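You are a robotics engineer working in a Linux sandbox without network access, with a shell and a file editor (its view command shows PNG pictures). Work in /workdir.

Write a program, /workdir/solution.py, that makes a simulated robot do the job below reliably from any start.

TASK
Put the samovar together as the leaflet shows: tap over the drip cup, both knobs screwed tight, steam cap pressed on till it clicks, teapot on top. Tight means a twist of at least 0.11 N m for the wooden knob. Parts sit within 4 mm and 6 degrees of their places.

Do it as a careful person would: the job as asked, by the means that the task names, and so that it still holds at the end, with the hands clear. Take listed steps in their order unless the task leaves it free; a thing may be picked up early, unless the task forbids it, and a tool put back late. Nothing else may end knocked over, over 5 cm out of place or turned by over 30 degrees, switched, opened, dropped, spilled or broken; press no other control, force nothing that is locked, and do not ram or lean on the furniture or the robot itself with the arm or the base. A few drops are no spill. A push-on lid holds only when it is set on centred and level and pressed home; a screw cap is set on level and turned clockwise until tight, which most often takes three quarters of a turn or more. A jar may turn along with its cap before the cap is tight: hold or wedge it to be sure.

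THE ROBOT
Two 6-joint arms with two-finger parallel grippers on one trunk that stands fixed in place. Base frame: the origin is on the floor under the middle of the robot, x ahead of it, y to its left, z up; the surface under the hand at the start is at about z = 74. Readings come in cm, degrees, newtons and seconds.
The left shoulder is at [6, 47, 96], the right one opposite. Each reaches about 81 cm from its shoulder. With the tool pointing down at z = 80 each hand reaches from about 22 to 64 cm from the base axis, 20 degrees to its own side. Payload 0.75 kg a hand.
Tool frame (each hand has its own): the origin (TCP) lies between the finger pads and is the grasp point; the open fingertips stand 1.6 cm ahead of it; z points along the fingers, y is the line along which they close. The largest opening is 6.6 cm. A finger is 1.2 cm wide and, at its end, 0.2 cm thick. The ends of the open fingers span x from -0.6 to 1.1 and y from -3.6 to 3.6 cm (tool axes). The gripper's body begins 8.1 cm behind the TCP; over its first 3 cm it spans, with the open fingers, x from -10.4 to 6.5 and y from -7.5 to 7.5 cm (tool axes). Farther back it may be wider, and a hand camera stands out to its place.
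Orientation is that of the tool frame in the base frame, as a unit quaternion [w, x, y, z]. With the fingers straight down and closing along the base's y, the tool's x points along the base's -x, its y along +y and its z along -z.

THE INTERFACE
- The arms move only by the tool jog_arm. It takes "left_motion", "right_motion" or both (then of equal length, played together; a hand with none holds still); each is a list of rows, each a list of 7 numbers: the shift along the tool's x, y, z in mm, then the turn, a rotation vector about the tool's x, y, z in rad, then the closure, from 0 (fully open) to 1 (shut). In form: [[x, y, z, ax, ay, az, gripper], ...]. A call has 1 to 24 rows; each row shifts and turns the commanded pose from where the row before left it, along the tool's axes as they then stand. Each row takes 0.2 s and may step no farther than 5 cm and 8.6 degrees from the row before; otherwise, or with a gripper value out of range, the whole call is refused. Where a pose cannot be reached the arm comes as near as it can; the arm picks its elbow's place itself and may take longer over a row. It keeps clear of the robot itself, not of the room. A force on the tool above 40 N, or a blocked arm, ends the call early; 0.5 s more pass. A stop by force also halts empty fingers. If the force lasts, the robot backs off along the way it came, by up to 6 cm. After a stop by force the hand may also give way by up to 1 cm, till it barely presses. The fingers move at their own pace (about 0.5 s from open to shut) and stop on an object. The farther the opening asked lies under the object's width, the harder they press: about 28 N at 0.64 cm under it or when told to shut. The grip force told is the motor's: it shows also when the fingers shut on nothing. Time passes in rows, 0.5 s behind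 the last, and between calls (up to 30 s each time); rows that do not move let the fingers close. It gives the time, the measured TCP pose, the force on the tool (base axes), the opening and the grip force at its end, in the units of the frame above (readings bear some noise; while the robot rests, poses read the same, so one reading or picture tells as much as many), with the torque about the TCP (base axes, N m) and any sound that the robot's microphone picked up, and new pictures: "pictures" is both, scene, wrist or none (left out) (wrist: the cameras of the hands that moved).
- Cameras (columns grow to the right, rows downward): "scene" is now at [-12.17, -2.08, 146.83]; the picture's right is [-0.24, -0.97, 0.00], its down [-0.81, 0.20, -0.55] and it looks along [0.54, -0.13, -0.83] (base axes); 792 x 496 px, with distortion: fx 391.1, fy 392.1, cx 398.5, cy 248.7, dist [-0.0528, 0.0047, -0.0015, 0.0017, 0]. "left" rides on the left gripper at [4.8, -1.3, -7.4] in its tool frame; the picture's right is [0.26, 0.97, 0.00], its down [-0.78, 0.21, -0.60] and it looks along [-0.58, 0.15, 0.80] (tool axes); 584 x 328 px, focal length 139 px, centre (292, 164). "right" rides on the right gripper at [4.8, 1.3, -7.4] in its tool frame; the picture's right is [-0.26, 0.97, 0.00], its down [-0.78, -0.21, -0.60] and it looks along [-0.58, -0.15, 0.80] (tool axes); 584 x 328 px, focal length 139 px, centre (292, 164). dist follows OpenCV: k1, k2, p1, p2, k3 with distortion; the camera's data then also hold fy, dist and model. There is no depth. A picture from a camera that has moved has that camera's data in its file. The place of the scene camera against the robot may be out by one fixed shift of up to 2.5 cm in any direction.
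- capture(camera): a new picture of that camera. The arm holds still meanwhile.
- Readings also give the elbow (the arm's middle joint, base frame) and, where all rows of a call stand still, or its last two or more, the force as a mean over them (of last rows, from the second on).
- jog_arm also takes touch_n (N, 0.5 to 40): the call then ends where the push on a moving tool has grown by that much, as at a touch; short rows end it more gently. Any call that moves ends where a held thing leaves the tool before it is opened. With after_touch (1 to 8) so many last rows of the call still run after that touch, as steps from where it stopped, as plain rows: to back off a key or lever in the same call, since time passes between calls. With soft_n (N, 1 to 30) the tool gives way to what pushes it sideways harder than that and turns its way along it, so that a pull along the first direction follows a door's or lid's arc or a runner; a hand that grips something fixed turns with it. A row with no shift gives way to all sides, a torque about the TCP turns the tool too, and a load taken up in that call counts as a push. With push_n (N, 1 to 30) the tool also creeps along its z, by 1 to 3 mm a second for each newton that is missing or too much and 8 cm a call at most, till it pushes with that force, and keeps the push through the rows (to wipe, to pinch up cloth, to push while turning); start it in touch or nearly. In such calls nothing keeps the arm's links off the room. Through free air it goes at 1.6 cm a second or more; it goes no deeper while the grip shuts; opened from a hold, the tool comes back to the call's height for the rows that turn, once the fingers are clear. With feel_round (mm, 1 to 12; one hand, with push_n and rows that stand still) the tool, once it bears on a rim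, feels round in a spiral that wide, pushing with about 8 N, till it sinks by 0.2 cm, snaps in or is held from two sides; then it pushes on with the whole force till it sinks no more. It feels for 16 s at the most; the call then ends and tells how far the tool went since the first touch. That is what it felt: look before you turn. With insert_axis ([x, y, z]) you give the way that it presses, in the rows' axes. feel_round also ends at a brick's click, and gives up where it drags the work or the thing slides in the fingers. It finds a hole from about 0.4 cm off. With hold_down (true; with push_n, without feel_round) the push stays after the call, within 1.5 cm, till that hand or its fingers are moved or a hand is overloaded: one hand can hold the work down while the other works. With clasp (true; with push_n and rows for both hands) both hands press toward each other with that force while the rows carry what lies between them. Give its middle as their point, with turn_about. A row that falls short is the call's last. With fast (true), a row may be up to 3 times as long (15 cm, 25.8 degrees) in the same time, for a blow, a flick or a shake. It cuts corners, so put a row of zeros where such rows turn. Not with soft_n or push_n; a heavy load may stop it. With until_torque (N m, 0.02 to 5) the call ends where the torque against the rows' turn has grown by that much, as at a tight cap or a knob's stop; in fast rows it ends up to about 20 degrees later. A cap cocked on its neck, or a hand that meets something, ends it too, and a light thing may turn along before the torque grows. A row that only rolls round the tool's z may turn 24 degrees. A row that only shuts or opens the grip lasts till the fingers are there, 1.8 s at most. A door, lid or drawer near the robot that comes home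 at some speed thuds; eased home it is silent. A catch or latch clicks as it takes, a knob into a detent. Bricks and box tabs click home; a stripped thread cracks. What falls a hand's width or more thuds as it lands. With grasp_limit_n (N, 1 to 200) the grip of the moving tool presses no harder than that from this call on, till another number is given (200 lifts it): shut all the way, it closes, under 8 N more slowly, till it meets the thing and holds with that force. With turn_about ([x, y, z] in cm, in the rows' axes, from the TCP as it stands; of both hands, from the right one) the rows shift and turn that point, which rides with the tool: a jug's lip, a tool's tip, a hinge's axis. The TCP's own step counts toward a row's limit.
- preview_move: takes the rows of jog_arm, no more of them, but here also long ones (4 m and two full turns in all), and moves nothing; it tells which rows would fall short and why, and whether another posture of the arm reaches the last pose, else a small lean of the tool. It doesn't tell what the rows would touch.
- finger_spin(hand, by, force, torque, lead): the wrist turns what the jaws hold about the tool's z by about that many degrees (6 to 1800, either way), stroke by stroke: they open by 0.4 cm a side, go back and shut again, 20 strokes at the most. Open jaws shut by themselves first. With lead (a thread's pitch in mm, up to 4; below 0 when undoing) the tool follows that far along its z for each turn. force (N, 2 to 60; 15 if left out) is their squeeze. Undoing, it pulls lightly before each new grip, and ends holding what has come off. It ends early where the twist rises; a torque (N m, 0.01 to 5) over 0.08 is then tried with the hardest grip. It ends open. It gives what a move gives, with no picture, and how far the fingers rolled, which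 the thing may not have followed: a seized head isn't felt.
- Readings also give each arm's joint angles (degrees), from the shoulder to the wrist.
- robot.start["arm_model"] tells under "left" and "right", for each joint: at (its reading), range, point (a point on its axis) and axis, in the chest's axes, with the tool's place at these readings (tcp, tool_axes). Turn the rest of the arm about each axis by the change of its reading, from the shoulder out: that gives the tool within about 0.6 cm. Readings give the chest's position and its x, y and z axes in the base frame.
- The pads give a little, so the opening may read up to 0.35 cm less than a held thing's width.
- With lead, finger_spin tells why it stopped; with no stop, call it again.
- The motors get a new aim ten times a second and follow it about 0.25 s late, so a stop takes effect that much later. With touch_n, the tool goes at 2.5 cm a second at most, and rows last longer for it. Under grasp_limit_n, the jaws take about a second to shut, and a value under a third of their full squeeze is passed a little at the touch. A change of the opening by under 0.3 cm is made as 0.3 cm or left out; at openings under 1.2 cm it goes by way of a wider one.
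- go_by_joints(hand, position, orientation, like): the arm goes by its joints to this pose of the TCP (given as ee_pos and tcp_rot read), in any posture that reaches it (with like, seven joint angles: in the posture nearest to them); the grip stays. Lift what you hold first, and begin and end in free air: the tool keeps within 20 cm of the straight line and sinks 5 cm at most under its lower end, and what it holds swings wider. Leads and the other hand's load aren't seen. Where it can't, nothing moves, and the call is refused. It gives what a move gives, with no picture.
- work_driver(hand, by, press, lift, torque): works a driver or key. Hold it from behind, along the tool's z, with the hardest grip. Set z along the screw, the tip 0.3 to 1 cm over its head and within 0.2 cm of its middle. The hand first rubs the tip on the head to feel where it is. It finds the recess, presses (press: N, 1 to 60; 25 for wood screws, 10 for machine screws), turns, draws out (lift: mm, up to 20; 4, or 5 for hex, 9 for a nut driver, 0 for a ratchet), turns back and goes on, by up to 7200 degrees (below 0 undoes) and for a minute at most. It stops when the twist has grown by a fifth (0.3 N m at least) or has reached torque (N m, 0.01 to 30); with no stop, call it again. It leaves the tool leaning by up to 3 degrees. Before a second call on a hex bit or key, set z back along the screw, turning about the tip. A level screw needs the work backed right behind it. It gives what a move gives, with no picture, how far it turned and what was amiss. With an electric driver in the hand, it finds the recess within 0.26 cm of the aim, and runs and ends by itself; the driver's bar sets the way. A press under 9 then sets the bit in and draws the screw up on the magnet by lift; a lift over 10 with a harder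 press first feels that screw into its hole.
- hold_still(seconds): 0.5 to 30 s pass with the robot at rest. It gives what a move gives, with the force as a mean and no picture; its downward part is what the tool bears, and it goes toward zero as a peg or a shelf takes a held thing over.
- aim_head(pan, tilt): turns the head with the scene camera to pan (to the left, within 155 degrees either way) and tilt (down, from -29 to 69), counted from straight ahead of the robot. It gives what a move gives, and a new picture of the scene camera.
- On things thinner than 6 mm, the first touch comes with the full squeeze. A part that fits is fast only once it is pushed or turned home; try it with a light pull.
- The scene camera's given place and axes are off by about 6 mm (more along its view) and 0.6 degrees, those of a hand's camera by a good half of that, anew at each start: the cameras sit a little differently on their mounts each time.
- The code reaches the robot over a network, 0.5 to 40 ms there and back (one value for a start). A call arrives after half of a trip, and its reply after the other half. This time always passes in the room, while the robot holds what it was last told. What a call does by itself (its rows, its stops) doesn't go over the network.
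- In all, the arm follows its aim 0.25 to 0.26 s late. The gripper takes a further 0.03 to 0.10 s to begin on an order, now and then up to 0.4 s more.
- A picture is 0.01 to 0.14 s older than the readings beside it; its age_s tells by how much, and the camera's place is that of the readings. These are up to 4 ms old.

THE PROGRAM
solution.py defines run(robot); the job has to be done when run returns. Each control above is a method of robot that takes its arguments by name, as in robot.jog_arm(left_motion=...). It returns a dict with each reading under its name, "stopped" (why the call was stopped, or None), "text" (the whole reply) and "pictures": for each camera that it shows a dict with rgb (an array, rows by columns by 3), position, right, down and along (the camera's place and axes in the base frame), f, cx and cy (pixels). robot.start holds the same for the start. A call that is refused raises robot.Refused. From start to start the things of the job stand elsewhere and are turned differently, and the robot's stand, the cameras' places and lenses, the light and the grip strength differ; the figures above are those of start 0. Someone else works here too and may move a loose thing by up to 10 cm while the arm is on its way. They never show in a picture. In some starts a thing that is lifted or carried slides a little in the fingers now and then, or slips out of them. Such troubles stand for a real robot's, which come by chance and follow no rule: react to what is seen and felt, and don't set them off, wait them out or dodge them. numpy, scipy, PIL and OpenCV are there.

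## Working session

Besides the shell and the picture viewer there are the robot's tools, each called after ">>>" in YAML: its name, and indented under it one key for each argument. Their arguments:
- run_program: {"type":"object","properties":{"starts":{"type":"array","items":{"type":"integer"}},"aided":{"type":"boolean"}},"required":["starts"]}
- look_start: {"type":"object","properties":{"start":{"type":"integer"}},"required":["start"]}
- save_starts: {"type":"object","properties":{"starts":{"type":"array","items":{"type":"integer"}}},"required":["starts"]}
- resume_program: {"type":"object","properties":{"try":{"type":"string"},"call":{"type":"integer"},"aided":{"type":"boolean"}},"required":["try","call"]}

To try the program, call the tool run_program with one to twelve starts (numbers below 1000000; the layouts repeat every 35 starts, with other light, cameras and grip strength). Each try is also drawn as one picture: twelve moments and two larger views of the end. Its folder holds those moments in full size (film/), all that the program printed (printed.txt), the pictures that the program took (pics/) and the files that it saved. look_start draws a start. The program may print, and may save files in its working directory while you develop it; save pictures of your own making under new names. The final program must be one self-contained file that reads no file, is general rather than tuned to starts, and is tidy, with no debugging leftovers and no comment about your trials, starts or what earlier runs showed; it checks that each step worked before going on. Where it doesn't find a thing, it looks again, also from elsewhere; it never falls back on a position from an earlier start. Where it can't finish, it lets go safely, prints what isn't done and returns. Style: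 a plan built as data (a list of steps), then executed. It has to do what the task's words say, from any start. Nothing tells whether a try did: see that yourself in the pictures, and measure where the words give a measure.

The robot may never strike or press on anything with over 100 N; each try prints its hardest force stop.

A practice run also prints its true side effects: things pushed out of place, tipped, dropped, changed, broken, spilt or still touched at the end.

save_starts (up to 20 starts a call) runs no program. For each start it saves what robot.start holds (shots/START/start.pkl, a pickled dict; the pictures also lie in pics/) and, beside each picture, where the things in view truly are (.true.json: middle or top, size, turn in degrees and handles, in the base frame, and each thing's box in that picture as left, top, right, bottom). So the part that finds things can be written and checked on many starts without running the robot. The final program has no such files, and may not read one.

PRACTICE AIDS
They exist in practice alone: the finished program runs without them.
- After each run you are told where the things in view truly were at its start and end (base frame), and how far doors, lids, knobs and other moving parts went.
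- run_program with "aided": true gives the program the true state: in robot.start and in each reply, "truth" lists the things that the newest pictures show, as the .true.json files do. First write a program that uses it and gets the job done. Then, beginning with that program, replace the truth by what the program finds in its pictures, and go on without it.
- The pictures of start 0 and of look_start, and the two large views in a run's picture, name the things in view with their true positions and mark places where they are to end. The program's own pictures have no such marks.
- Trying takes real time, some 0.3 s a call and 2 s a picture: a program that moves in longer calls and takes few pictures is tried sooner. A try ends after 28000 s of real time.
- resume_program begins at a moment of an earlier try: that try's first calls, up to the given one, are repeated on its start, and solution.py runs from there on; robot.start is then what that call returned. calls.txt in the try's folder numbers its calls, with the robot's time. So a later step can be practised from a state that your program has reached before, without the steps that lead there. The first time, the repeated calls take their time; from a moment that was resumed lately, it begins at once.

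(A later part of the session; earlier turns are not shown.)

```bash
cd /workdir/dev/src; cat 00_head.py 10_geometry.py 20_kinematics.py 50_parts.py 55_hand.py
```

```text
import copy
import itertools
from collections import namedtuple

import cv2
import numpy as np
from numpy.linalg import inv, norm
from scipy.spatial.transform import Rotation


# ---------------------------------------------------------------- geometry
# Lengths are in cm. A pose is a 4 x 4 matrix; most helpers also take stacks of them.

X, Y, Z = np.eye(3)


def turn(axis, degrees):
    """The pose that turns about an axis through the origin."""
    degrees = np.asarray(degrees, float)
    vectors = np.radians(degrees).reshape(-1, 1) * axis
    out = np.tile(np.eye(4), (len(vectors), 1, 1))
    out[:, :3, :3] = Rotation.from_rotvec(vectors).as_matrix()
    return out.reshape(degrees.shape + (4, 4))


def shift(*vector):
    out = np.eye(4)
    out[:3, 3] = np.hstack(vector)
    return out


def apply(pose, points):
    return points @ np.swapaxes(pose[..., :3, :3], -1, -2) + pose[..., None, :3, 3]


def nudge(pose, step):
    """Shift a pose by step[:3] and turn it about its origin by step[3:] (rad), in base axes."""
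    out = pose.copy()
    out[:3, :3] = Rotation.from_rotvec(step[3:]).as_matrix() @ pose[:3, :3]
    out[:3, 3] += step[:3]
    return out


def between(start, end):
    """The step that nudges start to end."""
    spin = Rotation.from_matrix(end[:3, :3] @ start[:3, :3].T).as_rotvec()
    return np.r_[end[:3, 3] - start[:3, 3], spin]


def unit(vectors):
    return vectors / np.maximum(norm(vectors, axis=-1, keepdims=True), 1e-9)


def wrap(degrees):
    return (degrees + 180) % 360 - 180


def heading(vector):
    return np.degrees(np.arctan2(vector[..., 1], vector[..., 0]))


def lean(pose):
    """Degrees between a pose's z and the vertical."""
    return np.degrees(np.arccos(np.clip(pose[2, 2], -1, 1)))


def spread(across, up, tilt, yaw):
    """The covariance of a nudge, from its standard deviations in cm and degrees."""
    return np.diag(np.r_[across, across, up, np.radians([tilt, tilt, yaw])] ** 2)


def raised(poses, height):
    return shift(0, 0, height) @ poses


def placed_at(places, rest):
    """Poses for places (x, y, yaw) of a part that rests like this at the origin."""
    poses = turn(Z, places[:, 2]) @ rest
    poses[:, :2, 3] = places[:, :2]
    return poses
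# ---------------------------------------------------------------- kinematics
# Joint angles are in degrees, counted alike for both arms.

HANDS = ('left', 'right')
SHOULDERS = {'left': np.array([6, 47, 96.]), 'right': np.array([6, -47, 96.])}
READING_SIGNS = {'left': np.array([-1, 1, 1, -1, 1, -1]), 'right': np.ones(6)}
JOINT_AXES = np.array([Z, Y, Y, Z, Y, Z])
UPPER_ARM, FOREARM, HAND_LENGTH = np.array([5.955, 0, 30]), 30, 19.97
LINKS = [shift(0, 0, 0), shift(0, 0, 0), shift(UPPER_ARM), shift(0, 0, FOREARM), shift(0, 0, 0), shift(0, 0, 0)]
LOWEST, HIGHEST = np.array([-100, -70, 22, -100, 12, -165]), np.array([100, 71.5, 165, 100, 122, 165])
END_STOPS = np.array([[-175, -104, 0, -175, -105, -175], [175, 70, 175, 175, 126, 175]])
JOINT_SWEEP = np.array([.9, .9, .7, .3, .35, .15])  # cm of the hand for a degree
DOWN = np.diag([-1., 1, -1, 1])


def chain(hand, joints):
    """The frames of the six joints and of the tool."""
    frames = [shift(SHOULDERS[hand])]
    for k, (link, axis) in enumerate(zip(LINKS, JOINT_AXES)):
        frames.append(frames[-1] @ link @ turn(axis, joints[..., k]))
    return frames[1:] + [frames[-1] @ shift(0, 0, HAND_LENGTH)]


def jacobian(frames):
    """The tool's nudge for one degree of each joint."""
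    axes = np.array([frame[:3, :3] @ axis for frame, axis in zip(frames, JOINT_AXES)])
    levers = frames[-1][:3, 3] - np.array([frame[:3, 3] for frame in frames[:6]])
    return np.radians(np.hstack([np.cross(axes, levers), axes]).T)


def solve(hand, tools):
    """Joint angles for tool poses, elbow up; a pose out of reach gets a straight arm."""
    wrist = tools[..., :3, 3] - HAND_LENGTH * tools[..., :3, 2] - SHOULDERS[hand]
    upper, crook = norm(UPPER_ARM), np.arctan2(UPPER_ARM[0], UPPER_ARM[2])
    bend = np.arccos(np.clip(((wrist ** 2).sum(-1) - upper ** 2 - FOREARM ** 2) / (2 * upper * FOREARM), -1, 1))
    pitch = (np.arctan2(norm(wrist[..., :2], axis=-1), wrist[..., 2]) - crook
             - np.arctan2(FOREARM * np.sin(bend), upper + FOREARM * np.cos(bend)))
    waist, shoulder, elbow = heading(wrist), np.degrees(pitch), np.degrees(bend + crook)
    rest = turn(Y, -shoulder - elbow) @ turn(Z, -waist) @ tools
    return np.stack([waist, shoulder, elbow, heading(rest[..., :2, 2]), np.degrees(np.arccos(np.clip(rest[..., 2, 2], -1, 1))),
                     heading(rest[..., 2, :2] * [-1, 1])], -1)


def torques(hand, joints, load):
    """What the arm's weight and a load (N) at the tool put on each joint, in N m."""
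    frames = chain(hand, joints)
    weights = [(2, 8.85), (3, 7.65), (6, 2.45 + load)]
    return np.stack([sum(weight * np.cross(frames[at][..., :3, 3] - frames[k][..., :3, 3], frames[k][..., :3, :3] @ axis)[..., 2]
                         for at, weight in weights if at > k) for k, axis in enumerate(JOINT_AXES)], -1) / 100


def leeway(joints):
    """Degrees to the nearest limit of the working range."""
    return np.minimum(joints - LOWEST, HIGHEST - joints).min(-1)


def read_pose(reply, hand):
    pose = shift(reply[hand + '_ee_pos'])
    pose[:3, :3] = Rotation.from_quat(np.roll(reply[hand + '_tcp_rot'], -1)).as_matrix()
    return pose


def read_joints(reply, hand):
    """The joint readings, made finer by the tool's pose, which is told with more digits."""
    joints = np.delete(reply[hand + '_joint angles'], 2) * READING_SIGNS[hand]
    frames, weights = chain(hand, joints), np.array([200, 200, 200, 1500, 1500, 1500])
    slopes = jacobian(frames) * weights[:, None]
    miss = between(frames[-1], read_pose(reply, hand)) * weights
    return joints + np.linalg.solve(slopes.T @ slopes + 900 * np.eye(6), slopes.T @ miss)
# ---------------------------------------------------------------- parts
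# A part's origin is the middle of its underside. The tap, the drip cup and the steam nipple lie toward -y.

STUDS = [(6.2, 0), (-6.2, 0)]
NIPPLE = (0, -5.8)
SOCKET = (0, -12.25)


class Shape:
    """What a part looks like (marks, opaque drums) and what room it takes (solid drums, with a bore)."""

    def __init__(self, height, edges, solid, opaque=(), outlines=lambda eye: [], screen=None):
        self.height = height
        self.edges = edges
        self.outlines = outlines
        self.opaque = opaque
        self.solid = np.array([(*drum, -9)[:6] for drum in solid], float)
        self.screen = screen or [(x, y, radius + .1, low, high) for x, y, radius, low, high, _ in self.solid]
        self.radius = (np.hypot(*self.solid[:, :2].T) + self.solid[:, 2]).max()

    def marks(self, eye):
        return np.vstack(self.edges + self.outlines(eye))


def plate_edges():
    sides = [turn(Z, angle)[:3, :3] for angle in (0, 90, 180, 270)]
    return ([line(side @ [-6, 6, 1.68], side @ [6, 6, 1.68], side @ Y, WARM) for side in sides[:2] + sides[3:]]
            + [line([s * 2.4, -6, 1.68], [s * 6, -6, 1.68], -Y, WARM) for s in (1, -1)]
            + [line([s * 2.04, -7, 1.32], [s * 2.04, -12.5, 1.32], s * X, WARM) for s in (1, -1)])


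def urn_outline(eye):
    handles = [rod([s * 11.63, -2.2, 10.47], [s * 11.63, 2.2, 10.47], .87, WARM, eye) for s in (1, -1)]
    pipes = [rod([0, y0, z0], [0, y1, z1], .5, WARM, eye) for y0, z0, y1, z1 in ((-8.6, 5, -10.8, 5), (-15.1, 4, -15.2, 2.4))]
    return handles + pipes + [outline([(1.08, 3.7), (1.14, 6.3)], WARM, eye, shift(SOCKET, 0), ends=False)]


def key_outline(eye):
    bow = [(.8, 3.05), (1.6, 4.33), (1.46, 5.64), (0, 6.3)]
    rows = [outline([(.45, 0), (.6, 2.4), (.9, 2.45), (.9, 2.75)], WARM, eye)]
    for side, face, ((x0, z0), (x1, z1)) in itertools.product((1, -1), (Y, -Y), zip(bow, bow[1:])):
        start, end = np.array([side * x0, 0, z0]) + .27 * face, np.array([side * x1, 0, z1]) + .27 * face
        rim = unit(np.array([side * (z1 - z0), 0, x0 - x1]))
        if (eye - start) @ rim * ((eye - start) @ face) < 0:
            rows.append(line(start, end, rim + face, WARM, pitch=.25))
    return rows


def knob_outline(eye):
    rows = outline([(1.03, 0), (1.02, 1.15), (1.25, 1.6), (1.26, 3.05), (.68, 3.6)], BROWN, eye)
    rows[rows[:, 2] < .1, 12] = WARM
    return [rows]


def teapot_outline(eye):
    body = [(2.8, .3), (3.7, 1.2), (4.25, 2.4), (4.63, 3.7), (4.46, 5), (3.92, 6.1), (3.4, 6.8)]
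    rods = [((4.9, 3.7), (5.9, 4.4), .7), ((6.3, 5.8), (7.25, 7.5), .43), ((-5.15, 6.5), (-6.35, 6.25), .42),
            ((-6.9, 4.8), (-7.05, 5.55), .42)]
    return [outline(body, BRIGHT, eye, ends=False)] + [rod([x0, 0, z0], [x1, 0, z1], radius, BRIGHT, eye)
                                                        for (x0, z0), (x1, z1), radius in rods]


FOOT = Shape(
    6.2, plate_edges() + [ring(4.25, 6.2, WARM, -1), ring(4.2, 6.2, BRIGHT, 1), ring(3.6, 6.2, DARK),
                          ring(2.66, 3.02, WARM, at=(0, -15.15))],
    [(0, 0, 4.25, 3.8, 6.2, 3.55), (0, 0, 4.25, 1.7, 3.8, 2.8), (0, 0, 6.3, 0, 1.7), (0, -8, 2.4, .8, 1.4),
     (0, -11.5, 2.4, .8, 1.4), (0, -15.15, 2.7, 0, 3.1)] + [(x, y, 2.2, 0, 1.7) for x in (-4.4, 4.4) for y in (-4.4, 4.4)],
    opaque=[(0, 0, 3.4, 1.8, 6.1), (0, 0, 4.1, 1.8, 5.5), (0, -15.15, 2.3, 1.5, 2.8)])
PAN = Shape(
    2., [ring(2.6, 2, BRIGHT), ring(2.39, 2, DARK), ring(.53, 2, BRIGHT)],
    [(0, 0, 2.6, 0, 2, 2.35), (0, 0, 2.6, 0, .25), (0, 0, .55, 0, 2)], screen=[(0, 0, 2.7, 0, 2)])
GRATE = Shape(
    2.8, [ring(3.35, .3, DARK, -1), ring(3.35, 0, DARK, 1)],
    [(0, 0, 3.35, 0, .35), (0, 0, .6, 0, 2.8)], opaque=[(0, 0, .7, 0, 2.8)])
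URN = Shape(
    17.8, [ring(8.05, 12.96, WARM, -1), ring(7.45, 12.96, DARK), ring(2.47, 17.8, BRIGHT), ring(2.1, 17.8, DARK),
           ring(1.16, 6.5, WARM, at=SOCKET), ring(.67, 6.5, DARK, at=SOCKET)],
    [(0, 0, 8.4, 4, 13), (0, 0, 6.8, 1.5, 4), (0, 0, 3.4, 0, 1.5), (0, 0, 2.4, 13, 17.8, 2.1), (0, -9.5, 1.2, 4.4, 5.6),
     (*SOCKET, 1.15, 3.5, 6.5), (0, -14, .7, 4.2, 5.5), (0, -15.1, .6, 2.2, 5)]
    + [(s * x, y, 1.3, 7.5, top) for s in (1, -1) for x, top in ((9.4, 9.5), (11.3, 11.4)) for y in (-2.2, 0, 2.2)],
    opaque=[(0, 0, 2.05, 3, 17.7), (0, 0, 7.3, 2, 12.8), (0, 0, 8., 5, 11.5)],
    outlines=urn_outline)
KEY = Shape(
    6.3, [], [(0, 0, .6, 0, 2.4), (0, 0, .9, 2.4, 2.8)] + [(x, 0, .35, 3 + abs(x), 6.3 - abs(x) / 2) for x in np.arange(-1.25, 1.3, .5)],
    opaque=[(0, 0, .8, 2.5, 2.7)] + [(x, 0, .22, 2.8 + 1.2 * abs(x), 6.1 - abs(x) / 2) for x in np.arange(-1.2, 1.3, .3)],
    outlines=key_outline, screen=[(0, 0, .9, 0, 3), (0, 0, 1.6, 3, 6.3)])
LID = Shape(
    3.4, [ring(8.1, .9, WARM), ring(7.56, 1, LINE), ring(3.97, 1, LINE), ring(2.55, 3.4, DARK), ring(.27, 1.84, DARK, at=NIPPLE)],
    [(0, 0, 8.1, 0, 1, 2.55), (0, 0, 2.95, 1, 3.4, 2.55), (*NIPPLE, .5, 1, 1.9)] + [(*at, .3, 1, 1.7) for at in STUDS],
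    opaque=[(0, 0, 2.45, 1, 3.3), (0, 0, 2.9, 1.1, 2.9)],
    outlines=lambda eye: [outline([(.29, 1.), (.29, 1.75)], COOL, eye, shift(at, 0)) for at in STUDS])
LID_PINS = Shape(3.4, LID.edges[-1:], LID.solid, LID.opaque, LID.outlines)
KNOB = Shape(
    3.6, [ring(1.05, .13, GLINT, 1)], [(0, 0, 1.05, 0, 1.3), (0, 0, 1.25, 1.3, 3.6)],
    opaque=[(0, 0, .95, .05, 1.6), (0, 0, 1.18, 1.65, 3.05)], outlines=knob_outline)
CAP = Shape(
    2.1, [ring(.95, 1.59, BRIGHT, 1)], [(0, 0, .95, 0, 2.1)],
    outlines=lambda eye: [outline([(.92, 0), (.95, 1.59), (.43, 2.1)], WARM, eye)])
CROWN = Shape(
    4.5, [ring(4.25, 4.5, WARM), ring(2.57, 3.19, DARK)],
    [(0, 0, 4.25, 3.2, 4.5, 4.05), (0, 0, 4.25, 2.8, 3.2, 2.55), (0, 0, 2.9, 0, 2.8, 2.55)],
    screen=[(0, 0, 4.35, 2.8, 4.5), (0, 0, 3, 0, 2.8)])
TEAPOT = Shape(
    7.9, [ring(2.78, 7.95, BRIGHT, -1), ring(2.25, 7.88, DARK, 1), ring(2.33, 6.9, DARK, -1)],
    [(0, 0, 4.55, 2, 5.4), (0, 0, 3.4, 0, 2), (0, 0, 3.7, 5.4, 6.3), (0, 0, 2.7, 6.3, 7.9, 2.24), (5.3, 0, 1, 2.5, 4.5),
     (6.8, 0, 1.1, 4, 7.8), (-4.8, 0, .9, 2.4, 6.9), (-6.5, 0, 1, 2.8, 6.9)],
    opaque=[(0, 0, 1.9, 1, 6), (0, 0, 4.2, 2.6, 5.2)], outlines=teapot_outline)
TEAPOT_LID = Shape(
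    3.3, [ring(2.8, .7, BRIGHT, -1), ring(2.8, .6, BRIGHT, 1), ring(2.59, .87, LINE, 1)],
    [(0, 0, 2.1, 0, .6), (0, 0, 2.8, .6, 1), (0, 0, 1.8, 1, 1.5), (0, 0, .78, 1.5, 3.3)], opaque=[(0, 0, .8, 1.5, 3.3)])
BLOCK = Shape(
    2.2, [line(side @ [-a, b, 2.2], side @ [a, b, 2.2], side @ Y, WARM, -side @ Y)
          for side, a, b in [(turn(Z, angle)[:3, :3], *((3, 2), (2, 3))[angle // 90 % 2]) for angle in (0, 90, 180, 270)]],
    [(x, 0, 2.5, 0, 2.2) for x in (-1.3, 1.3)])
LEAFLET = Shape(
    27., [np.zeros((0, 13))], [(x, y, radius, bottom, top) for y, radius, bottom, top in ((0, 10.5, 0, 9), (1, 7.5, 9, 18), (2, 4.5, 18, 27))
                               for x in np.linspace(radius - 22, 22 - radius, 7)] + [(x, -7, 3.5, 0, 9) for x in (-19, 19)])
# ---------------------------------------------------------------- the hand
# A finger's y is counted from its pad.

TABLE, WIDEST = 74., 6.6
PAD = np.array([.15, 0, .8])
FINGER_SECTIONS = [(1.45, -.35, .7, .3), (1., -.5, .8, .5), (.4, -.75, .95, .75), (-.4, -1, 1.15, 1.1),
                   (-1.5, -1.4, 1.4, 1.5), (-2.9, -1.9, 1.7, 2), (-4.7, -2.6, 2.7, 2.6), (-6.8, -2.6, 2.6, 2.6)]
FINGER_HULLS = [[(x, y, z) for z, xs, ys in part for x in xs for y in ys] for part in (
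    [(1.65, (-.35, .7), (0, .3)), (-3.6, (-2.2, 1.85), (.4, 2.2))],
    [(-3.6, (-2.2, 1.85), (.4, 2.2)), (-4.6, (-2.7, 2.8), (.5, 2.7)), (-7, (-2.8, 2.6), (.5, 2.7))])]


def finger_shape(hand):
    """The edges that the open fingers show to their hand's camera."""
    edges = []
    for side in (1, -1):
        lines = [((-.42, .07, 1.3), (-2.64, .67, -5), (-1, -1, 0)), ((.71, .43, 1.45), (1.25, 1.33, -.9), (1, 1, .5))]
        if side == (1 if hand == 'left' else -1):
            lines.append(((.4, -.02, 1.58), (-.25, .03, 1.68), (0, -1, 1)))
        for start, end, outward in np.array(lines):
            start, end = (np.array([start, end]) + Y * WIDEST / 2) * [1, side, 1]
            edges.append(line(start, end, outward * [1, side, 1], DARK, pitch=.15))
    return Shape(0, edges, [(0, 0, 0, 0, 0)])


def hand_balls(opening):
    """Balls (x, y, z, radius) in the tool's frame that cover the fingers and the gripper."""
    balls = [(x, side * (opening + thick) / 2, z, thick / 2) for z, back, front, thick in FINGER_SECTIONS
             for x in np.linspace(back + thick / 2, front - thick / 2, 3) for side in (1, -1)]
    balls += [(x, y, -10, 2.4) for x in (-8.5, -5.3, -2, 1.3, 4.6) for y in (-5.8, -2, 2, 5.8)]
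    return np.array(balls + [(4.8, 0, -8.2, 2.6), (0, 0, -14, 5), (0, 0, -19, 5)])


def arm_balls(hand, joints, balls):
    """Middles and radii of the balls that ride on the tool and of those that cover the forearm."""
    frames = chain(hand, joints)
    forearm = apply(frames[2], np.outer(np.linspace(0, FOREARM, 7), Z))
    return np.concatenate([apply(frames[-1], balls[:, :3]), forearm], -2), np.r_[balls[:, 3], [5] * 7]
```

```bash
cd /workdir/dev/src; cat 60_belief.py 65_room.py 70_arm.py
```

```text
# ---------------------------------------------------------------- belief

# An arm's flaws: lasting and passing joint errors (degrees), give under its own weight and
# under a newton of load, and errors of its mount and links.
FLAWS = np.r_[1, 1, 1, 1.8, 1.8, 2.2, .12, .12, .12, .2, .2, .2, .1, .1, .4, .015, .02, .08, .12, .12, .12, .15, .12, .12]
LASTING, PASSING, GIVE, BUILD = slice(0, 6), slice(6, 12), slice(12, 18), slice(18, 24)


class Belief:
    """A Kalman filter over the arms' flaws and the poses of things, each of which may ride on another."""

    def __init__(self):
        self.doubt = np.zeros((0, 0))
        self.slots, self.parents, self.offsets, self.joints = {}, {}, {}, {}
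        self.flaws = {hand: np.zeros(len(FLAWS)) for hand in HANDS}
        self.loads = dict.fromkeys(HANDS, 0.)
        for hand in HANDS:
            self.reserve(hand, np.diag(FLAWS ** 2))

    def reserve(self, name, doubt):
        if name not in self.slots:
            self.slots[name] = slice(len(self.doubt), len(self.doubt) + len(doubt))
            self.doubt = np.pad(self.doubt, (0, len(doubt)))
        slot = self.slots[name]
        self.doubt[slot] = self.doubt[:, slot] = 0
        self.doubt[slot, slot] = doubt

    def enter(self, name, offset, doubt, parent=None):
        self.reserve(name, doubt)
        self.parents[name], self.offsets[name] = parent, offset

    def swap(self, name, other):
        for table in (self.slots, self.parents, self.offsets):
            table[name], table[other] = table[other], table[name]

    def riders(self, name):
        """All that rides on a thing, and on that in turn."""
        return [rider for child, parent in self.parents.items() if parent == name for rider in [child, *self.riders(child)]]

    def loosen(self, name, doubt):
        """Allow for a move of a thing, whose covariance is given in base axes."""
        axes = np.kron(np.eye(2), self.pose(self.parents[name])[:3, :3])
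        self.doubt[self.slots[name], self.slots[name]] += axes.T @ doubt @ axes

    def read(self, hand, joints):
        """Take new joint readings; the passing errors fade with the way gone."""
        way = abs(joints - self.joints.get(hand, joints))
        kept = np.exp(-(way + way.mean()) / 25)
        rows = np.arange(len(self.doubt))[self.slots[hand]][PASSING]
        self.doubt[rows] *= kept[:, None]
        self.doubt[:, rows] *= kept
        self.doubt[rows, rows] += (1 - kept ** 2) * FLAWS[PASSING] ** 2
        self.flaws[hand][PASSING] *= kept
        self.joints[hand] = joints

    def tool(self, hand, joints):
        """The true pose of the tool at these readings, and its nudge for each flaw."""
        flaws = self.flaws[hand]
        frames = chain(hand, joints + flaws[LASTING] + flaws[PASSING])
        turns, lever = jacobian(frames), frames[-1][:3, 3] - SHOULDERS[hand]
        give = (turns * -turns[2] / [1, .3, .3, 1, .15, 1])[:, [1, 2, 4]]
        give = np.hstack([give, give * self.loads[hand]])
        build = np.zeros((6, 6))
        build[:3] = np.c_[np.eye(3), np.radians(np.cross(X, lever)), frames[1][:3, 2], frames[2][:3, 2]]
        build[3, 3] = np.radians(1)
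        return nudge(frames[-1], give @ flaws[GIVE] + build @ flaws[BUILD]), np.hstack([turns, turns, give, build])

    def readings_for(self, hand, tool):
        """The joint readings at which the tool truly has this pose."""
        errors, wanted = self.flaws[hand][LASTING] + self.flaws[hand][PASSING], tool
        for _ in range(3):
            joints = solve(hand, wanted) - errors
            wanted = nudge(chain(hand, joints + errors)[-1], between(self.tool(hand, joints)[0], tool))
        return joints

    def pose(self, name):
        if name is None:
            return np.eye(4)
        if name in HANDS:
            return self.tool(name, self.joints[name])[0]
        return self.pose(self.parents[name]) @ self.offsets[name]

    def slopes(self, name, origin):
        """How the state's errors move a thing, as a nudge about origin."""
        if name is None:
            return np.zeros((6, len(self.doubt)))
        if name in HANDS:
            out, (pose, own) = self.slopes(None, origin), self.tool(name, self.joints[name])
        else:
            parent = self.pose(self.parents[name])
            out, pose = self.slopes(self.parents[name], origin), parent @ self.offsets[name]
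            own = np.kron(np.eye(2), parent[:3, :3])
        out[:, self.slots[name]] += np.vstack([own[:3] + np.cross(own[3:].T, origin - pose[:3, 3]).T, own[3:]])
        return out

    def relation(self, name, other):
        """The slopes of a thing's pose against another's, and its doubt."""
        origin = self.pose(name)[:3, 3]
        slopes = self.slopes(name, origin) - self.slopes(other, origin)
        return slopes, slopes @ self.doubt @ slopes.T

    def hang(self, name, parent):
        """Let a thing ride on another from now on."""
        frame, change = self.pose(parent), np.eye(len(self.doubt))
        change[self.slots[name]] = np.kron(np.eye(2), frame[:3, :3].T) @ self.relation(name, parent)[0]
        self.doubt = change @ self.doubt @ change.T
        self.offsets[name], self.parents[name] = inv(frame) @ self.pose(name), parent

    def learn(self, name, other, information, pull):
        """Take a measurement of a thing against another, as its information and that times the nudge found."""
        slopes, doubt = self.relation(name, other)
        gain = self.doubt @ slopes.T @ inv(np.eye(6) + information @ doubt)
        self.doubt = self.doubt - gain @ information @ slopes @ self.doubt
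        self.doubt = (self.doubt + self.doubt.T) / 2
        change = gain @ pull
        for hand in HANDS:
            self.flaws[hand] += change[self.slots[hand]]
        for thing, offset in self.offsets.items():
            self.offsets[thing] = nudge(offset, change[self.slots[thing]])

    def gauge(self, name, other, point, way, by, error):
        """Take it as known, within error, that a point of a thing lies farther along a way than believed."""
        slopes = np.r_[way, np.cross(point - self.pose(name)[:3, 3], way)] / error
        self.learn(name, other, np.outer(slopes, slopes), slopes * by / error)

    def pin(self, name, other, pose, doubt):
        """Take it as known, within doubt, that a thing has this pose while the other is where it is believed."""
        self.learn(name, other, inv(doubt), inv(doubt) @ between(self.pose(name), pose))
# ---------------------------------------------------------------- room

PLATFORM_FRONT, PLATFORM_TOP = 18., 83.3


def shape_gaps(shape, points):
    """Distances from points in a shape's own frame to its solid."""
    x, y, radius, bottom, top, bore = shape.solid.T
    reach = np.hypot(points[..., :1] - x, points[..., 1:2] - y)
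    out = np.maximum(reach - radius, bore - reach)
    up = np.maximum(points[..., 2:] - top, bottom - points[..., 2:])
    return np.where((out > 0) & (up > 0), np.hypot(out, up), np.maximum(out, up)).min(-1)


def shape_balls(shape):
    """Balls on the rims and walls of a shape's drums."""
    return np.array([(x + (radius - .2) * np.cos(angle), y + (radius - .2) * np.sin(angle), z, .2)
                     for x, y, radius, bottom, top, _ in shape.solid
                     for angle in np.linspace(0, 2 * np.pi, int(3 + 2.5 * radius), endpoint=False)
                     for z in np.linspace(bottom + .2, top - .2, int(1.7 + (top - bottom) / 3))])


def clearance(points, radii, things, fixtures=True, enough=4.):
    """The least gap from each set of balls to things (shape, pose) and to the table and the robot's platform."""
    gaps = np.full(points.shape[:-1], 99.)
    if fixtures:
        ahead, above = points[..., 0] - PLATFORM_FRONT, points[..., 2] - PLATFORM_TOP
        gaps = np.minimum(points[..., 2] - TABLE, np.maximum(ahead, above))
    for shape, pose in things:
        middle = pose[:3, 3] + pose[:3, 2] * shape.height / 2
        near = norm(points - middle, axis=-1) < np.hypot(shape.radius, shape.height / 2) + radii + enough
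        if near.any():
            gaps[near] = np.minimum(gaps[near], shape_gaps(shape, apply(inv(pose), points[near])))
    return np.minimum((gaps - radii).min(-1), enough)


def find_path(hand, start, goal, balls, things):
    """Joint corners from start to goal that keep the arm, and the balls on its tool, clear of things."""
    def room(joints):
        return clearance(*arm_balls(hand, joints, balls), things)

    def lifted(joints):
        tool = chain(hand, joints)[-1]
        inward = unit((SHOULDERS[hand] - tool[:3, 3]) * [1, 1, 0])
        tools = [shift(inward * back + Z * up) @ tool for up in (0, 4, 8, 13, 19, 26) for back in (0, 4, 10, 18)]
        return [corner for corner in solve(hand, np.array(tools[1:])) if leeway(corner) > -3]

    def shortfall(a, b):
        key = a.tobytes() + b.tobytes()
        if key not in known:
            joints = np.linspace(a, b, int(abs((b - a) * JOINT_SWEEP).sum() / 1.5) + 2)
            tools = chain(hand, joints)[-1][:, :3, 3]
            needed = np.min([gap + .3 * norm(tools - end, axis=1) for gap, end in ends] + [[2.5] * len(tools)], 0)
            known[key] = max((needed - room(joints)).max(), 0)
        return known[key]

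    known = {}
    ends = [(min(room(joints), 2.5) - .3, chain(hand, joints)[-1][:3, 3]) for joints in (start, goal)]
    paths = [[start] + first + second + [goal] for first in [[]] + [[corner] for corner in lifted(start)]
             for second in [[]] + [[corner] for corner in lifted(goal)]]
    paths.sort(key=lambda path: norm(np.diff(path, axis=0) * JOINT_SWEEP, axis=1).sum() + 3 * len(path))
    best, least = None, .7
    for path in paths:
        legs = [(path[0], path[1]), (path[-2], path[-1])] + list(zip(path[1:-2], path[2:-1]))
        if all(shortfall(*leg) < least for leg in legs):
            best, least = path, max(shortfall(*leg) for leg in legs)
            if least == 0:
                break
    return best
# ---------------------------------------------------------------- arm

SAG = np.array([0, -.1, -.5, -.1, .17, 0])  # degrees by which each joint rests off its aim
FRICTION = np.array([.15, .23, .3, .2, .15, .2])  # degrees by which it trails its aim
SAG_PER_TORQUE = np.array([0, .19, .29, .5, .3, 0])
FRICTION_PER_TORQUE = np.array([0, .09, .02, 0, 0, 0])
JUMP = np.array([.07, .1, .12, .16, .14, .12])  # scatter of the place where a joint sticks again


class Trouble(Exception):
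    """Something went wrong that a new try may mend."""


class Arm:
    """Moves one arm, making up for the sag and the friction of its joints."""

    def __init__(self, hand, call, belief):
        self.hand, self.call, self.belief = hand, call, belief
        self.lags = np.array([SAG - FRICTION, SAG + FRICTION])
        self.closure = self.load = 0.
        self.lose_aim()

    @property
    def joints(self):
        return self.belief.joints[self.hand]

    @property
    def tool(self):
        return self.belief.pose(self.hand)

    def aims_for(self, wanted, ways=0):
        """The aims that bring the joints to these readings from the sides given, or hold them there."""
        strain = torques(self.hand, wanted, self.load)
        friction = np.diff(self.lags, axis=0)[0] / 2 + FRICTION_PER_TORQUE * abs(strain)
        return wanted - self.lags.mean(0) - SAG_PER_TORQUE * strain + ways * friction

    def lose_aim(self):
        """After a stop or a built-in routine the commanded pose is known only roughly."""
        self.aim, self.adrift = self.joints, True

    def jump(self, joints):
        """Command these joints outright; only for free air."""
        tool = chain(self.hand, joints)[-1]
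        self.call('go_by_joints', hand=self.hand, position=tool[:3, 3].tolist(),
                  orientation=np.roll(Rotation.from_matrix(tool[:3, :3]).as_quat(), 1).tolist(),
                  like=np.insert(joints * READING_SIGNS[self.hand], 2, 0).tolist())
        self.aim, self.adrift = joints, False

    def send(self, aims, **options):
        """Play one row for each set of joint aims."""
        aims = np.clip(aims, *END_STOPS)
        tools = chain(self.hand, np.vstack([self.aim, aims]))[-1]
        steps = inv(tools[:-1]) @ tools[1:]
        rows = np.c_[steps[:, :3, 3] * 10, Rotation.from_matrix(steps[:, :3, :3]).as_rotvec(), [self.closure] * len(steps)]
        reply = self.call('jog_arm', **{self.hand + '_motion': rows.tolist()}, **options)
        self.aim = aims[-1]
        if reply['stopped']:
            self.lose_aim()
            raise Trouble(f"the {self.hand} arm was stopped: {reply['stopped']}")
        return reply

    def follow(self, wanted, moving=None, free=True):
        """Pass through these joint readings, a row each. In free air the lags are learnt from the outcome."""
        steps = np.diff(np.vstack([self.joints, wanted]), axis=0)
        way = abs(steps).sum(0)
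        ways = np.sign(steps) * (way > .1 if moving is None else moving)
        aims = self.aims_for(wanted, ways)
        self.send(np.vstack([aims, aims[-1]]))
        if free:
            miss = np.clip(self.joints - wanted[-1], -2, 2) * .7
            self.lags += miss * np.array([ways[-1] > 0, ways[-1] < 0]) + miss * (way > 3) * np.array([ways[-1] < 0, ways[-1] > 0])
            band = np.clip(np.diff(self.lags, axis=0)[0] / 2, .3 * FRICTION, 2 * FRICTION + .3)
            self.lags = np.where(ways[-1] > 0, self.lags[0] + band, self.lags[1] - band) + np.array([-band, band])

    def travel(self, corners):
        """Go through joint corners, easing in and out of each stretch."""
        if self.adrift:
            self.jump(self.aim)
        for corner in corners:
            tools = chain(self.hand, np.linspace(self.joints, corner, 9))[-1]
            steps = np.array([between(a, b) for a, b in zip(tools, tools[1:])])
            rows = int(12 * max(norm(steps[:, :3], axis=1).max() / 3.6, norm(steps[:, 3:], axis=1).max() / .12)) + 2
            pieces = rows // 24 + 1
            for end in np.linspace(self.joints, corner, pieces + 1)[1:]:
                self.follow(self.joints + np.outer(eased(min(rows // pieces + 1, 23)), end - self.joints))

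    def glide(self, tool, pace=.8, free=True):
        """Go straight to a true pose nearby, by about pace cm a row."""
        start, step = self.tool, between(self.tool, tool)
        rows = min(int(max(norm(step[:3]), 15 * norm(step[3:])) / pace) + 1, 23)
        wanted = np.array([self.belief.readings_for(self.hand, nudge(start, step * share)) for share in eased(rows)])
        if abs(np.diff(np.vstack([self.joints, wanted]), axis=0)).max() > 12:
            raise Trouble('a straight move would swing the arm')
        self.follow(wanted, free=free)

    def settle(self, tool, point=(0, 0, 0), across=.08, up=.15, tries=12):
        """Inch on till a point of the tool's frame lies where this pose puts it, stirring few joints each time."""
        weights = 1 / np.r_[across, across, up, np.radians([.7] * 3)]
        for _ in range(tries):
            miss = between(self.tool @ shift(point), tool @ shift(point)) * weights
            if max(norm(miss[:2]), abs(miss[2]), norm(miss[3:])) < 1:
                return True
            slopes = self.belief.slopes(self.hand, (self.tool @ shift(point))[:3, 3])
            slopes = slopes[:, self.belief.slots[self.hand]][:, LASTING] * weights[:, None]
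            choices = []
            for moving in np.array(list(itertools.product((0, 1), repeat=6))[1:]):
                used = slopes * moving
                change = np.linalg.solve(used.T @ used + .3 * np.eye(6), used.T @ miss)
                choices.append((norm(used @ change - miss) ** 2 + .5 * norm(used * JUMP) ** 2, change, moving))
            _, change, moving = min(choices, key=lambda choice: choice[0])
            before = self.joints  #dev
            self.follow(self.joints[None] + change, moving)
            say('      inch', miss / weights * [1, 1, 1, 57, 57, 57], 'want', change, 'got', self.joints - before)  #dev
        return False

    def before_dip(self, tool, height):
        """The pose about so high over this one from which a dip leads to it."""
        slopes = jacobian(chain(self.hand, solve(self.hand, tool)))[:, 1]
        return nudge(tool, slopes * height / slopes[2])

    def dip(self, drop, resistance=6.):
        """Sink by the shoulder alone, which strays least. False: the hand met resistance (N) before that."""
        start, aim = self.tool[2, 3], self.aims_for(self.joints, np.eye(6)[1])
        asked, forces, behind = 0., [], []
        while start - self.tool[2, 3] < drop:
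            asked += .2
            forces.append(self.send(np.array([self.lowered(aim, asked)] * 3))[self.hand + '_mean force'][2])
            behind.append(asked - start + self.tool[2, 3])
            say(f'      dip {asked:.1f} {start - self.tool[2, 3]:.2f} F {forces[-1]}')  #dev
            if len(forces) > 2 and forces[-1] - np.median(forces[:-2]) > resistance and behind[-1] > behind[-3] + .2 or behind[-1] > 1.6:
                return False
        return True

    def lowered(self, aim, drop):
        """These aims with the shoulder's changed so that the tool sinks by drop."""
        return aim - np.eye(6)[1] * drop / jacobian(chain(self.hand, self.joints))[2, 1]

    def roll(self, angle, **options):
        """Turn the last joint alone."""
        rows = int(abs(angle - self.aim[5]) / 23) + 1
        return self.send(np.linspace(self.aim, np.r_[self.aim[:5], angle], rows + 1)[1:], **options)

    def bear(self, load, joints=None):
        """Change smoothly to bearing this load, where the arm is or at the given readings."""
        self.load = load
        aim = self.aims_for(self.joints if joints is None else joints)
        rows = min(int(norm((aim - self.aim) * JOINT_SWEEP) / .7) + 1, 22)
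        self.send(np.vstack([np.linspace(self.aim, aim, rows + 1)[1:], aim, aim]))

    def set_fingers(self, opening, **options):
        """Open or shut the fingers; returns the opening that they reach."""
        self.closure = float(np.clip(1 - opening / WIDEST, 0, 1))
        return self.send(np.array([self.aim] * 3), **options)[self.hand + '_width']


def eased(count):
    shares = np.arange(1, count + 1) / count
    return shares * shares * (3 - 2 * shares)
```

```bash
cd /workdir/dev/src; cat 75_grips.py 78_plan.py 80_rig.py 82_survey.py
```

```text
# ---------------------------------------------------------------- grips

Grips = namedtuple('Grips', 'tools width opening rise load')
ANY_TURN, ONE_WAY, UPRIGHT = tuple(range(0, 360, 15)), (0,), shift(0, 0, TABLE)
NO_LIFTING = 99.  # the load of a grip that serves only to slide or turn a part
# turns: those that leave the part as it was; rests: the ways in which it may lie on the table
Part = namedtuple('Part', 'shape tone turns grips rests', defaults=[[UPRIGHT]])


def grips(shape, places, width, opening, azimuths=ONE_WAY, tilts=(0, 10, 20, 30, 40, 48, 54), load=0., pad=PAD):
    """Tool poses in a part's frame that put the pads on both sides of a place, along its y, and clear the part."""
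    tilts = sorted({sign * tilt for tilt in tilts for sign in (1, -1)})
    tools = np.array([turn(Z, azimuth) @ place @ turn(Y, tilt) @ DOWN @ shift(-pad)
                      for place in places for azimuth in azimuths for tilt in tilts])
    balls = hand_balls(opening)
    tools = tools[clearance(apply(tools, balls[:, :3]), balls[:, 3], [(shape, np.eye(4))], False) > .02]
    return Grips(tools, width, opening, shape.height - places[0][2, 3] + 3.5, load)


def across(shape, z, width, opening, **options):
    return grips(shape, [shift(0, 0, z)], width, opening, **options)


def on_wall(shape, radius, z, width, opening, **options):
    return grips(shape, [shift(0, radius, z), shift(0, -radius, z)], width, opening, **options)


KNOB_PART = Part(KNOB, 'brown', ANY_TURN, [
    across(KNOB, 2.3, 2.5, 4.4, tilts=(0, 15, 35, 45, 55, 70, 90, 110, 125, 135, 143), pad=PAD * Z),
    grips(KNOB, [shift(0, 0, 1.8) @ turn(X, side) for side in (90, -90)], 3.6, 5.4, tilts=(0,), pad=.9 * Z)],
    rests=[UPRIGHT, shift(0, 0, TABLE + 1.26) @ turn(Y, 92)])
PARTS = {
    'leaflet': Part(LEAFLET, 'white', ONE_WAY, []),
    'urn': Part(URN, 'brass', ONE_WAY, [across(URN, 15.8, 4.8, WIDEST, azimuths=ANY_TURN, load=6.8),
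                                        across(URN, 17.2, 4.8, WIDEST, azimuths=ANY_TURN, tilts=(0, 15, 30), load=NO_LIFTING)]),
    'foot': Part(FOOT, 'brass', ONE_WAY, [on_wall(FOOT, 3.9, 5.1, .65, 2.6, azimuths=ANY_TURN, load=3.)]),
    'ring lid': Part(LID, 'brass', ONE_WAY, [across(LID, 2.25, 5.9, WIDEST, azimuths=ANY_TURN, load=2.)]),
    'teapot': Part(TEAPOT, 'white', ONE_WAY, [across(TEAPOT, 7.8, 5.3, WIDEST, azimuths=ANY_TURN, load=1.5)]),
    'crown': Part(CROWN, 'brass', ANY_TURN, [on_wall(CROWN, 4.15, 4.3, .25, 2., load=.8)]),
    'key block': Part(BLOCK, 'wood', (0, 180), []),
    'grate': Part(GRATE, 'black', ANY_TURN, [across(GRATE, 1.7, 1.2, 3., load=.8)]),
    'teapot lid': Part(TEAPOT_LID, 'white', ANY_TURN, [across(TEAPOT_LID, 2.5, 1.56, 3.4)]),
    'ash pan': Part(PAN, 'steel', ANY_TURN, [across(PAN, 1.4, 1.1, 2.4, tilts=(0, 8, 16)), across(PAN, 1.3, 5.2, WIDEST)]),
    'tap key': Part(KEY, 'brass', (0, 180), [across(KEY, 4.6, .54, 2.8)]),
    'first knob': KNOB_PART,
    'second knob': KNOB_PART,
    'steam cap': Part(CAP, 'brass', ANY_TURN, [across(CAP, 1.2, 1.9, 3.8)]),
}
# ---------------------------------------------------------------- the plan
# Each step: a part, what it goes onto, its seat there, how deep it sinks from the first touch
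# to the seat, how it is left there, and the parts that this may shift, which are checked again afterwards.

Step = namedtuple('Step', 'part onto seat depth finish disturbs', defaults=[()])
BODY = ('urn', 'tap key', 'ring lid')

PLAN = [
    Step('foot', None, (0, 0, 0), 0., 'slide'),
    Step('ash pan', 'foot', (0, 0, 2.2), 4., 'rest'),
    Step('grate', 'foot', (0, 0, 4.4), 1.8, 'rest'),
    Step('urn', 'foot', (0, 0, 5.4), .8, 'rest'),
    Step('tap key', 'urn', (*SOCKET, 4.15), 2.35, 'drop'),
    Step('ring lid', 'urn', (0, 0, 12.4), 5., 'rest'),
    Step('first knob', 'ring lid', (*STUDS[0], 1.), .8, 'screw', BODY),
    Step('second knob', 'ring lid', (*STUDS[1], 1.), .8, 'screw', BODY),
    Step('steam cap', 'ring lid', (*NIPPLE, 1.), .85, 'press', BODY),
    Step('crown', 'ring lid', (0, 0, 3.4), 2., 'rest'),
    Step('teapot', 'crown', (0, 0, 3.19), 1.3, 'centre'),
    Step('teapot lid', 'teapot', (0, 0, 7.3), .6, 'rest', ('teapot',)),
]
STEPS = {step.part: step for step in PLAN}
# ---------------------------------------------------------------- rig

PARKED = {hand: solve(hand, shift(26, SHOULDERS[hand][1], 109) @ DOWN) for hand in HANDS}
MODEL_ERROR = spread(.035, .05, .3, .3)
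SLIPPED, PUSHED = spread(.6, .6, 6, 6), spread(2, .03, .2, 8)


class Rig:
    """The robot's arms and cameras, and what they have shown so far."""

    def __init__(self, robot):
        self.robot, self.belief, self.reply = robot, Belief(), robot.start
        self.known, self.twins, self.snaps = [], {}, 0
        for hand in HANDS:
            self.belief.read(hand, read_joints(robot.start, hand))
            mount = inv(read_pose(robot.start, hand)) @ Picture(robot.start['pictures'][hand]).pose
            self.belief.enter(hand + ' camera', mount, spread(.3, .35, .25, .25), hand)
        self.arms = {hand: Arm(hand, self.call, self.belief) for hand in HANDS}

    def call(self, control, **arguments):
        try:
            self.reply = getattr(self.robot, control)(**arguments)
        except self.robot.Refused as refusal:
            raise Trouble(f'a move was refused: {refusal}') from None
        self.snaps += any(sound in (self.reply.get('heard') or '') for sound in ('snap', 'click'))
        for hand in HANDS:
            self.belief.read(hand, read_joints(self.reply, hand))
        record(self, control, arguments)  #dev
        return self.reply

    def things(self, without=()):
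        return [(PARTS[name].shape, self.belief.pose(name)) for name in self.known if name not in without]

    def play(self, name, slide, swing):
        """The covariance of a held part's slip between the pads, by so many cm and degrees."""
        pads = self.belief.pose(self.belief.parents[name]) @ shift(PAD)
        x, y, z = pads[:3, :3].T
        ways = np.array([np.r_[x, 0, 0, 0] * slide, np.r_[z, 0, 0, 0] * slide,
                         np.r_[np.cross(y, self.belief.pose(name)[:3, 3] - pads[:3, 3]), y] * np.radians(swing)])
        return ways.T @ ways

    def picture(self, source):
        """A new picture of the scene camera or of a hand's, with the robot itself masked."""
        shot = self.robot.capture(camera=source)
        record_shot(self, shot)  #dev
        picture = Picture(shot['pictures'][source], self.belief.pose(source + ' camera'))
        picture.camera = source + ' camera'
        if source in HANDS:
            for hull, side in itertools.product(FINGER_HULLS, (1, -1)):
                corners = apply(self.arms[source].tool, (np.array(hull) + Y * self.reply[source + '_width'] / 2) * [1, side, 1])
                cv2.fillConvexPoly(picture.free, cv2.convexHull(np.clip(picture.project(corners), -3e3, 3e3).astype(np.int32)), 0)
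            picture.free = cv2.erode(picture.free, np.ones((5, 5)))
            picture.free[285:] = 0
        hide_platform(picture)
        balls = [ball for hand in HANDS if hand != source for ball in zip(*arm_balls(hand, self.arms[hand].joints, hand_balls(WIDEST)))]
        return covered(picture, [(Shape(0, [], [(0, 0, radius, -radius, radius)]), shift(middle)) for middle, radius in balls])

    def calibrate(self, hand, data):
        """Learn where a hand's camera sits from a picture of its open fingers."""
        picture = Picture(data)
        picture.camera = hand + ' camera'
        return self.spot(picture, hand, finger_shape(hand), needed=.6)

    def spot(self, picture, name, shape, starts=None, needed=.45, slack=np.zeros((6, 6))):
        """Fit a thing from the best of starts, or near where it is believed, and learn from the fit. None: too little of it shows.

        slack is the covariance of a move that it may have made unnoticed.
        """
        picture.pose, prior = self.belief.pose(picture.camera), self.belief.pose(name)
        screens = self.things([name])
        count = len(placed_marks(picture, shape, prior, screens)[0])
        if count < 18:
            return None
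        doubt = self.belief.relation(name, picture.camera)[1] + slack
        loose = 3 * doubt + 4 * MODEL_ERROR
        pixel = norm(prior[:3, 3] + prior[:3, 2] * shape.height - picture.pose[:3, 3]) / picture.focal[0]
        span, swing = 2.8 * np.sqrt(np.linalg.eigvalsh(doubt[:3, :3])[-1]), 2.3 * np.sqrt(doubt[5, 5])
        pitch = min(5 * pixel / max(shape.radius, 1), .25)
        if not starts and (span > 3 * pixel or swing > pitch):
            yaws = np.degrees(np.arange(-int(swing / pitch), int(swing / pitch) + 1) * pitch)
            starts = [prior] + search(picture, shape, prior, span, yaws, screens, (-.9, 0, .9) if span > 1.5 else (0,), 4)
        fits = [refine(picture, shape, start, prior, loose, screens) for start in starts or [prior]]
        pose, information, share, seen = max(fits, key=lambda fit: fit[2] * min(fit[3], count))
        if shape is LID and seen:
            pose = best_turn(picture, LID_PINS, pose, min(swing + .03, .5), screens)
            pose, information, share, seen = refine(picture, shape, pose, prior, loose, screens, ROUNDS[2:])
        step = between(prior, pose)
        blur = inv(np.eye(6) + information @ MODEL_ERROR)
        information, pull = blur @ information, blur @ (information + inv(loose)) @ step
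        surprise = step @ inv(loose) @ step
        good = bool(share > needed and seen > .6 * count and surprise < 12)
        trace_spot(self, picture, picture.camera, name, shape, screens, pose, step, share, seen, count, surprise, good)  #dev
        if good:
            if slack.any():
                self.belief.loosen(name, slack)
            self.belief.learn(name, picture.camera, information, pull)
        return good

    def weigh_twin(self, picture, name):
        """Gather evidence on whether a part on the table stands as believed or half a turn round."""
        shape, pose = PARTS[name].shape, self.belief.pose(name)
        picture.pose, poses = self.belief.pose(picture.camera), (pose, swung(shape, pose, 180))
        fits = [refine(picture, shape, start, start, spread(.5, .1, 1, 3), self.things([name]))[2:] for start in poses]
        if max(share for share, _ in fits) > .45:
            self.twins[name] += evidence(*fits[0]) - evidence(*fits[1])
            say('    twin', name, self.twins[name])  #dev
        if self.twins[name] < 0:
            self.belief.enter(name, poses[1], spread(.5, .03, .2, 4))
            self.twins[name] *= -1
        if self.twins[name] > 40:
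            del self.twins[name]

    def find(self, picture, name, middle=(50, 0), span=66):
        """Search a picture for a part on the table, and take it up into the belief."""
        part, picture.pose = PARTS[name], self.belief.pose(picture.camera)
        self.known = [other for other in self.known if other != name]
        say('   find', name)  #dev
        found = locate(covered(picture, self.things([name, *self.belief.riders(name)])), tones(picture), part, middle, span)
        if found:
            fitted, resting = found
            faceless = part.turns == ANY_TURN and lean(resting) < 45
            self.belief.enter(name, resting, spread(2, .03, .2, .1 if faceless else 8))
            self.known = [other for other in PARTS if other in self.known or other == name]
            self.spot(picture, name, part.shape, [fitted], needed=.3)
            if part.turns == ONE_WAY or lean(resting) > 45:
                self.twins[name] = 0.
                self.weigh_twin(picture, name)
        return bool(found)

    def study(self, picture):
        """Learn from all parts in a picture; tells for each whether it is where it was believed."""
        eye, zoom = picture.pose[:3, 3], picture.focal[0] / 139
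        reach = {name: norm(self.belief.pose(name)[:3, 3] - eye) / zoom for name in self.known}
        order = sorted(self.known, key=lambda name: reach[name] / PARTS[name].shape.radius ** .5)
        seen = {name: self.spot(picture, name, PARTS[name].shape) for name in order if reach[name] < 25 + 5 * PARTS[name].shape.radius}
        for name, good in seen.items():
            pose = self.belief.pose(name)
            if good is None or self.belief.parents[name]:
                continue
            if not good and vanished(covered(picture, self.things([name])), tones(picture), PARTS[name].shape, pose):
                say('VANISHED', name)  #dev
                seen[name] = self.find(picture, name, pose[:2, 3], 14)
            elif name in self.twins:
                self.weigh_twin(picture, name)
        return seen

    def look(self, source, name=None):
        """Learn from a new picture; tells whether the named part shows, where it was believed or nearby."""
        picture = self.picture(source)
        good = self.study(picture).get(name)
        if good is not False or name not in self.known:
            return good
        shape, pose, parent = PARTS[name].shape, self.belief.pose(name), self.belief.parents[name]
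        if parent in HANDS:
            pads = self.belief.pose(parent) @ shift(PAD)
            slides = [shift(x, 0, z) for x, z in itertools.product((-.5, 0, .5), repeat=2)]
            return any(self.spot(picture, name, shape, list(pads @ slips @ inv(pads) @ pose), .58, self.play(name, .4, swing))
                       for slips, swing in ((np.array(slides), 2), (turn(Y, range(-32, 33, 4)), 16)))
        if self.spot(picture, name, shape, needed=.55, slack=SLIPPED if parent else PUSHED):
            return True
        return not parent and self.find(picture, name, pose[:2, 3], 14)
# ---------------------------------------------------------------- survey

# Places of the tool, pointing down, and the headings in which the left hand looks from them; the right one
# takes their mirror images. The second lot serves only while a part is missing.
VANTAGES = [[(31, 22, 100, -90), (40, 32, 101, 0)], [(32, 16, 100, 90), (50, 22, 102, -100), (44, 20, 102, 120), (28, 4, 101, 0)]]
RESTING_ARM = Shape(50, [], [(0, 0, 17, 0, 50)])


class Surveyor(Rig):
    """Moves the arms through free air, and finds the parts and the table's edges."""

    def __init__(self, robot):
        super().__init__(robot)
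        self.table = np.zeros((0, 2))

    def missing(self):
        return [name for name in PARTS if name not in self.known and name != 'leaflet']

    def park(self, hand):
        if abs(self.arms[hand].joints - PARKED[hand]).max() > 5:
            self.go_alone(hand, PARKED[hand])

    def go(self, hand, joints):
        """Bring an arm to these readings on a clear path, with the other arm parked."""
        other = HANDS[hand == 'left']
        self.park(other)
        self.go_alone(hand, joints, [(RESTING_ARM, shift(20, SHOULDERS[other][1], 100))])

    def go_alone(self, hand, joints, extra=()):
        arm, balls = self.arms[hand], hand_balls(self.reply[hand + '_width'])
        held = [name for name in self.belief.riders(hand) if name in self.known]
        for name in held:
            own = shape_balls(PARTS[name].shape)
            balls = np.vstack([balls, np.c_[apply(inv(arm.tool) @ self.belief.pose(name), own[:, :3]), own[:, 3]]])
        errors = self.belief.flaws[hand][LASTING]
        path = find_path(hand, arm.joints + errors, joints + errors, balls, self.things(held) + list(extra))
        if path is None:
            raise Trouble(f'no clear path for the {hand} arm')
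        arm.travel(np.array(path[1:]) - errors)

    def wake(self):
        """Bring the arms out of the head's view, and turn it to the table."""
        for hand in HANDS:
            self.calibrate(hand, self.robot.start['pictures'][hand])
            self.arms[hand].jump(PARKED[hand])
        head = Picture(self.call('aim_head', pan=0, tilt=50)['pictures']['scene'])
        self.belief.enter('scene camera', head.pose, spread(1.3, 1.3, .6, .6))

    def note_leaflet(self, picture):
        picture.pose = self.belief.pose(picture.camera)
        pose = locate_leaflet(picture, tones(picture))
        if pose is not None:
            self.belief.enter('leaflet', pose, spread(1, .1, .1, 2))
            self.known = ['leaflet'] + [name for name in self.known if name != 'leaflet']

    def note_table(self, picture):
        picture.pose = self.belief.pose(picture.camera)
        points = np.vstack([self.table, table_points(picture, tones(picture))])
        self.table = cv2.convexHull(points.astype(np.float32))[:, 0].astype(float)

    def scan(self, picture):
        self.study(picture)
        for name in self.missing():
            self.find(picture, name)

    def survey(self):
        """Look with the head, then with the hands, till every part is found."""
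        first = not len(self.table)
        for hand in HANDS:
            self.park(hand)
        pictures = [self.picture('scene')]
        if first:
            self.note_leaflet(pictures[0])
        self.scan(pictures[0])
        for places, hand in itertools.product(VANTAGES, HANDS):
            side = np.sign(SHOULDERS[hand][1])
            for x, y, z, yaw in places:
                joints = solve(hand, shift(x, y * side, z) @ turn(Z, yaw * side) @ DOWN)
                wanted = self.missing() or first and places is VANTAGES[0]
                if wanted and clearance(*arm_balls(hand, joints, hand_balls(WIDEST)), self.things()) > 3:
                    self.go(hand, joints)
                    pictures.append(self.picture(hand))
                    self.scan(pictures[-1])
                    self.note_table(pictures[-1])
        if first:
            self.note_leaflet(pictures[0])
            self.note_table(pictures[0])
        if self.missing():
            raise Trouble('not found: ' + ', '.join(self.missing()))
```

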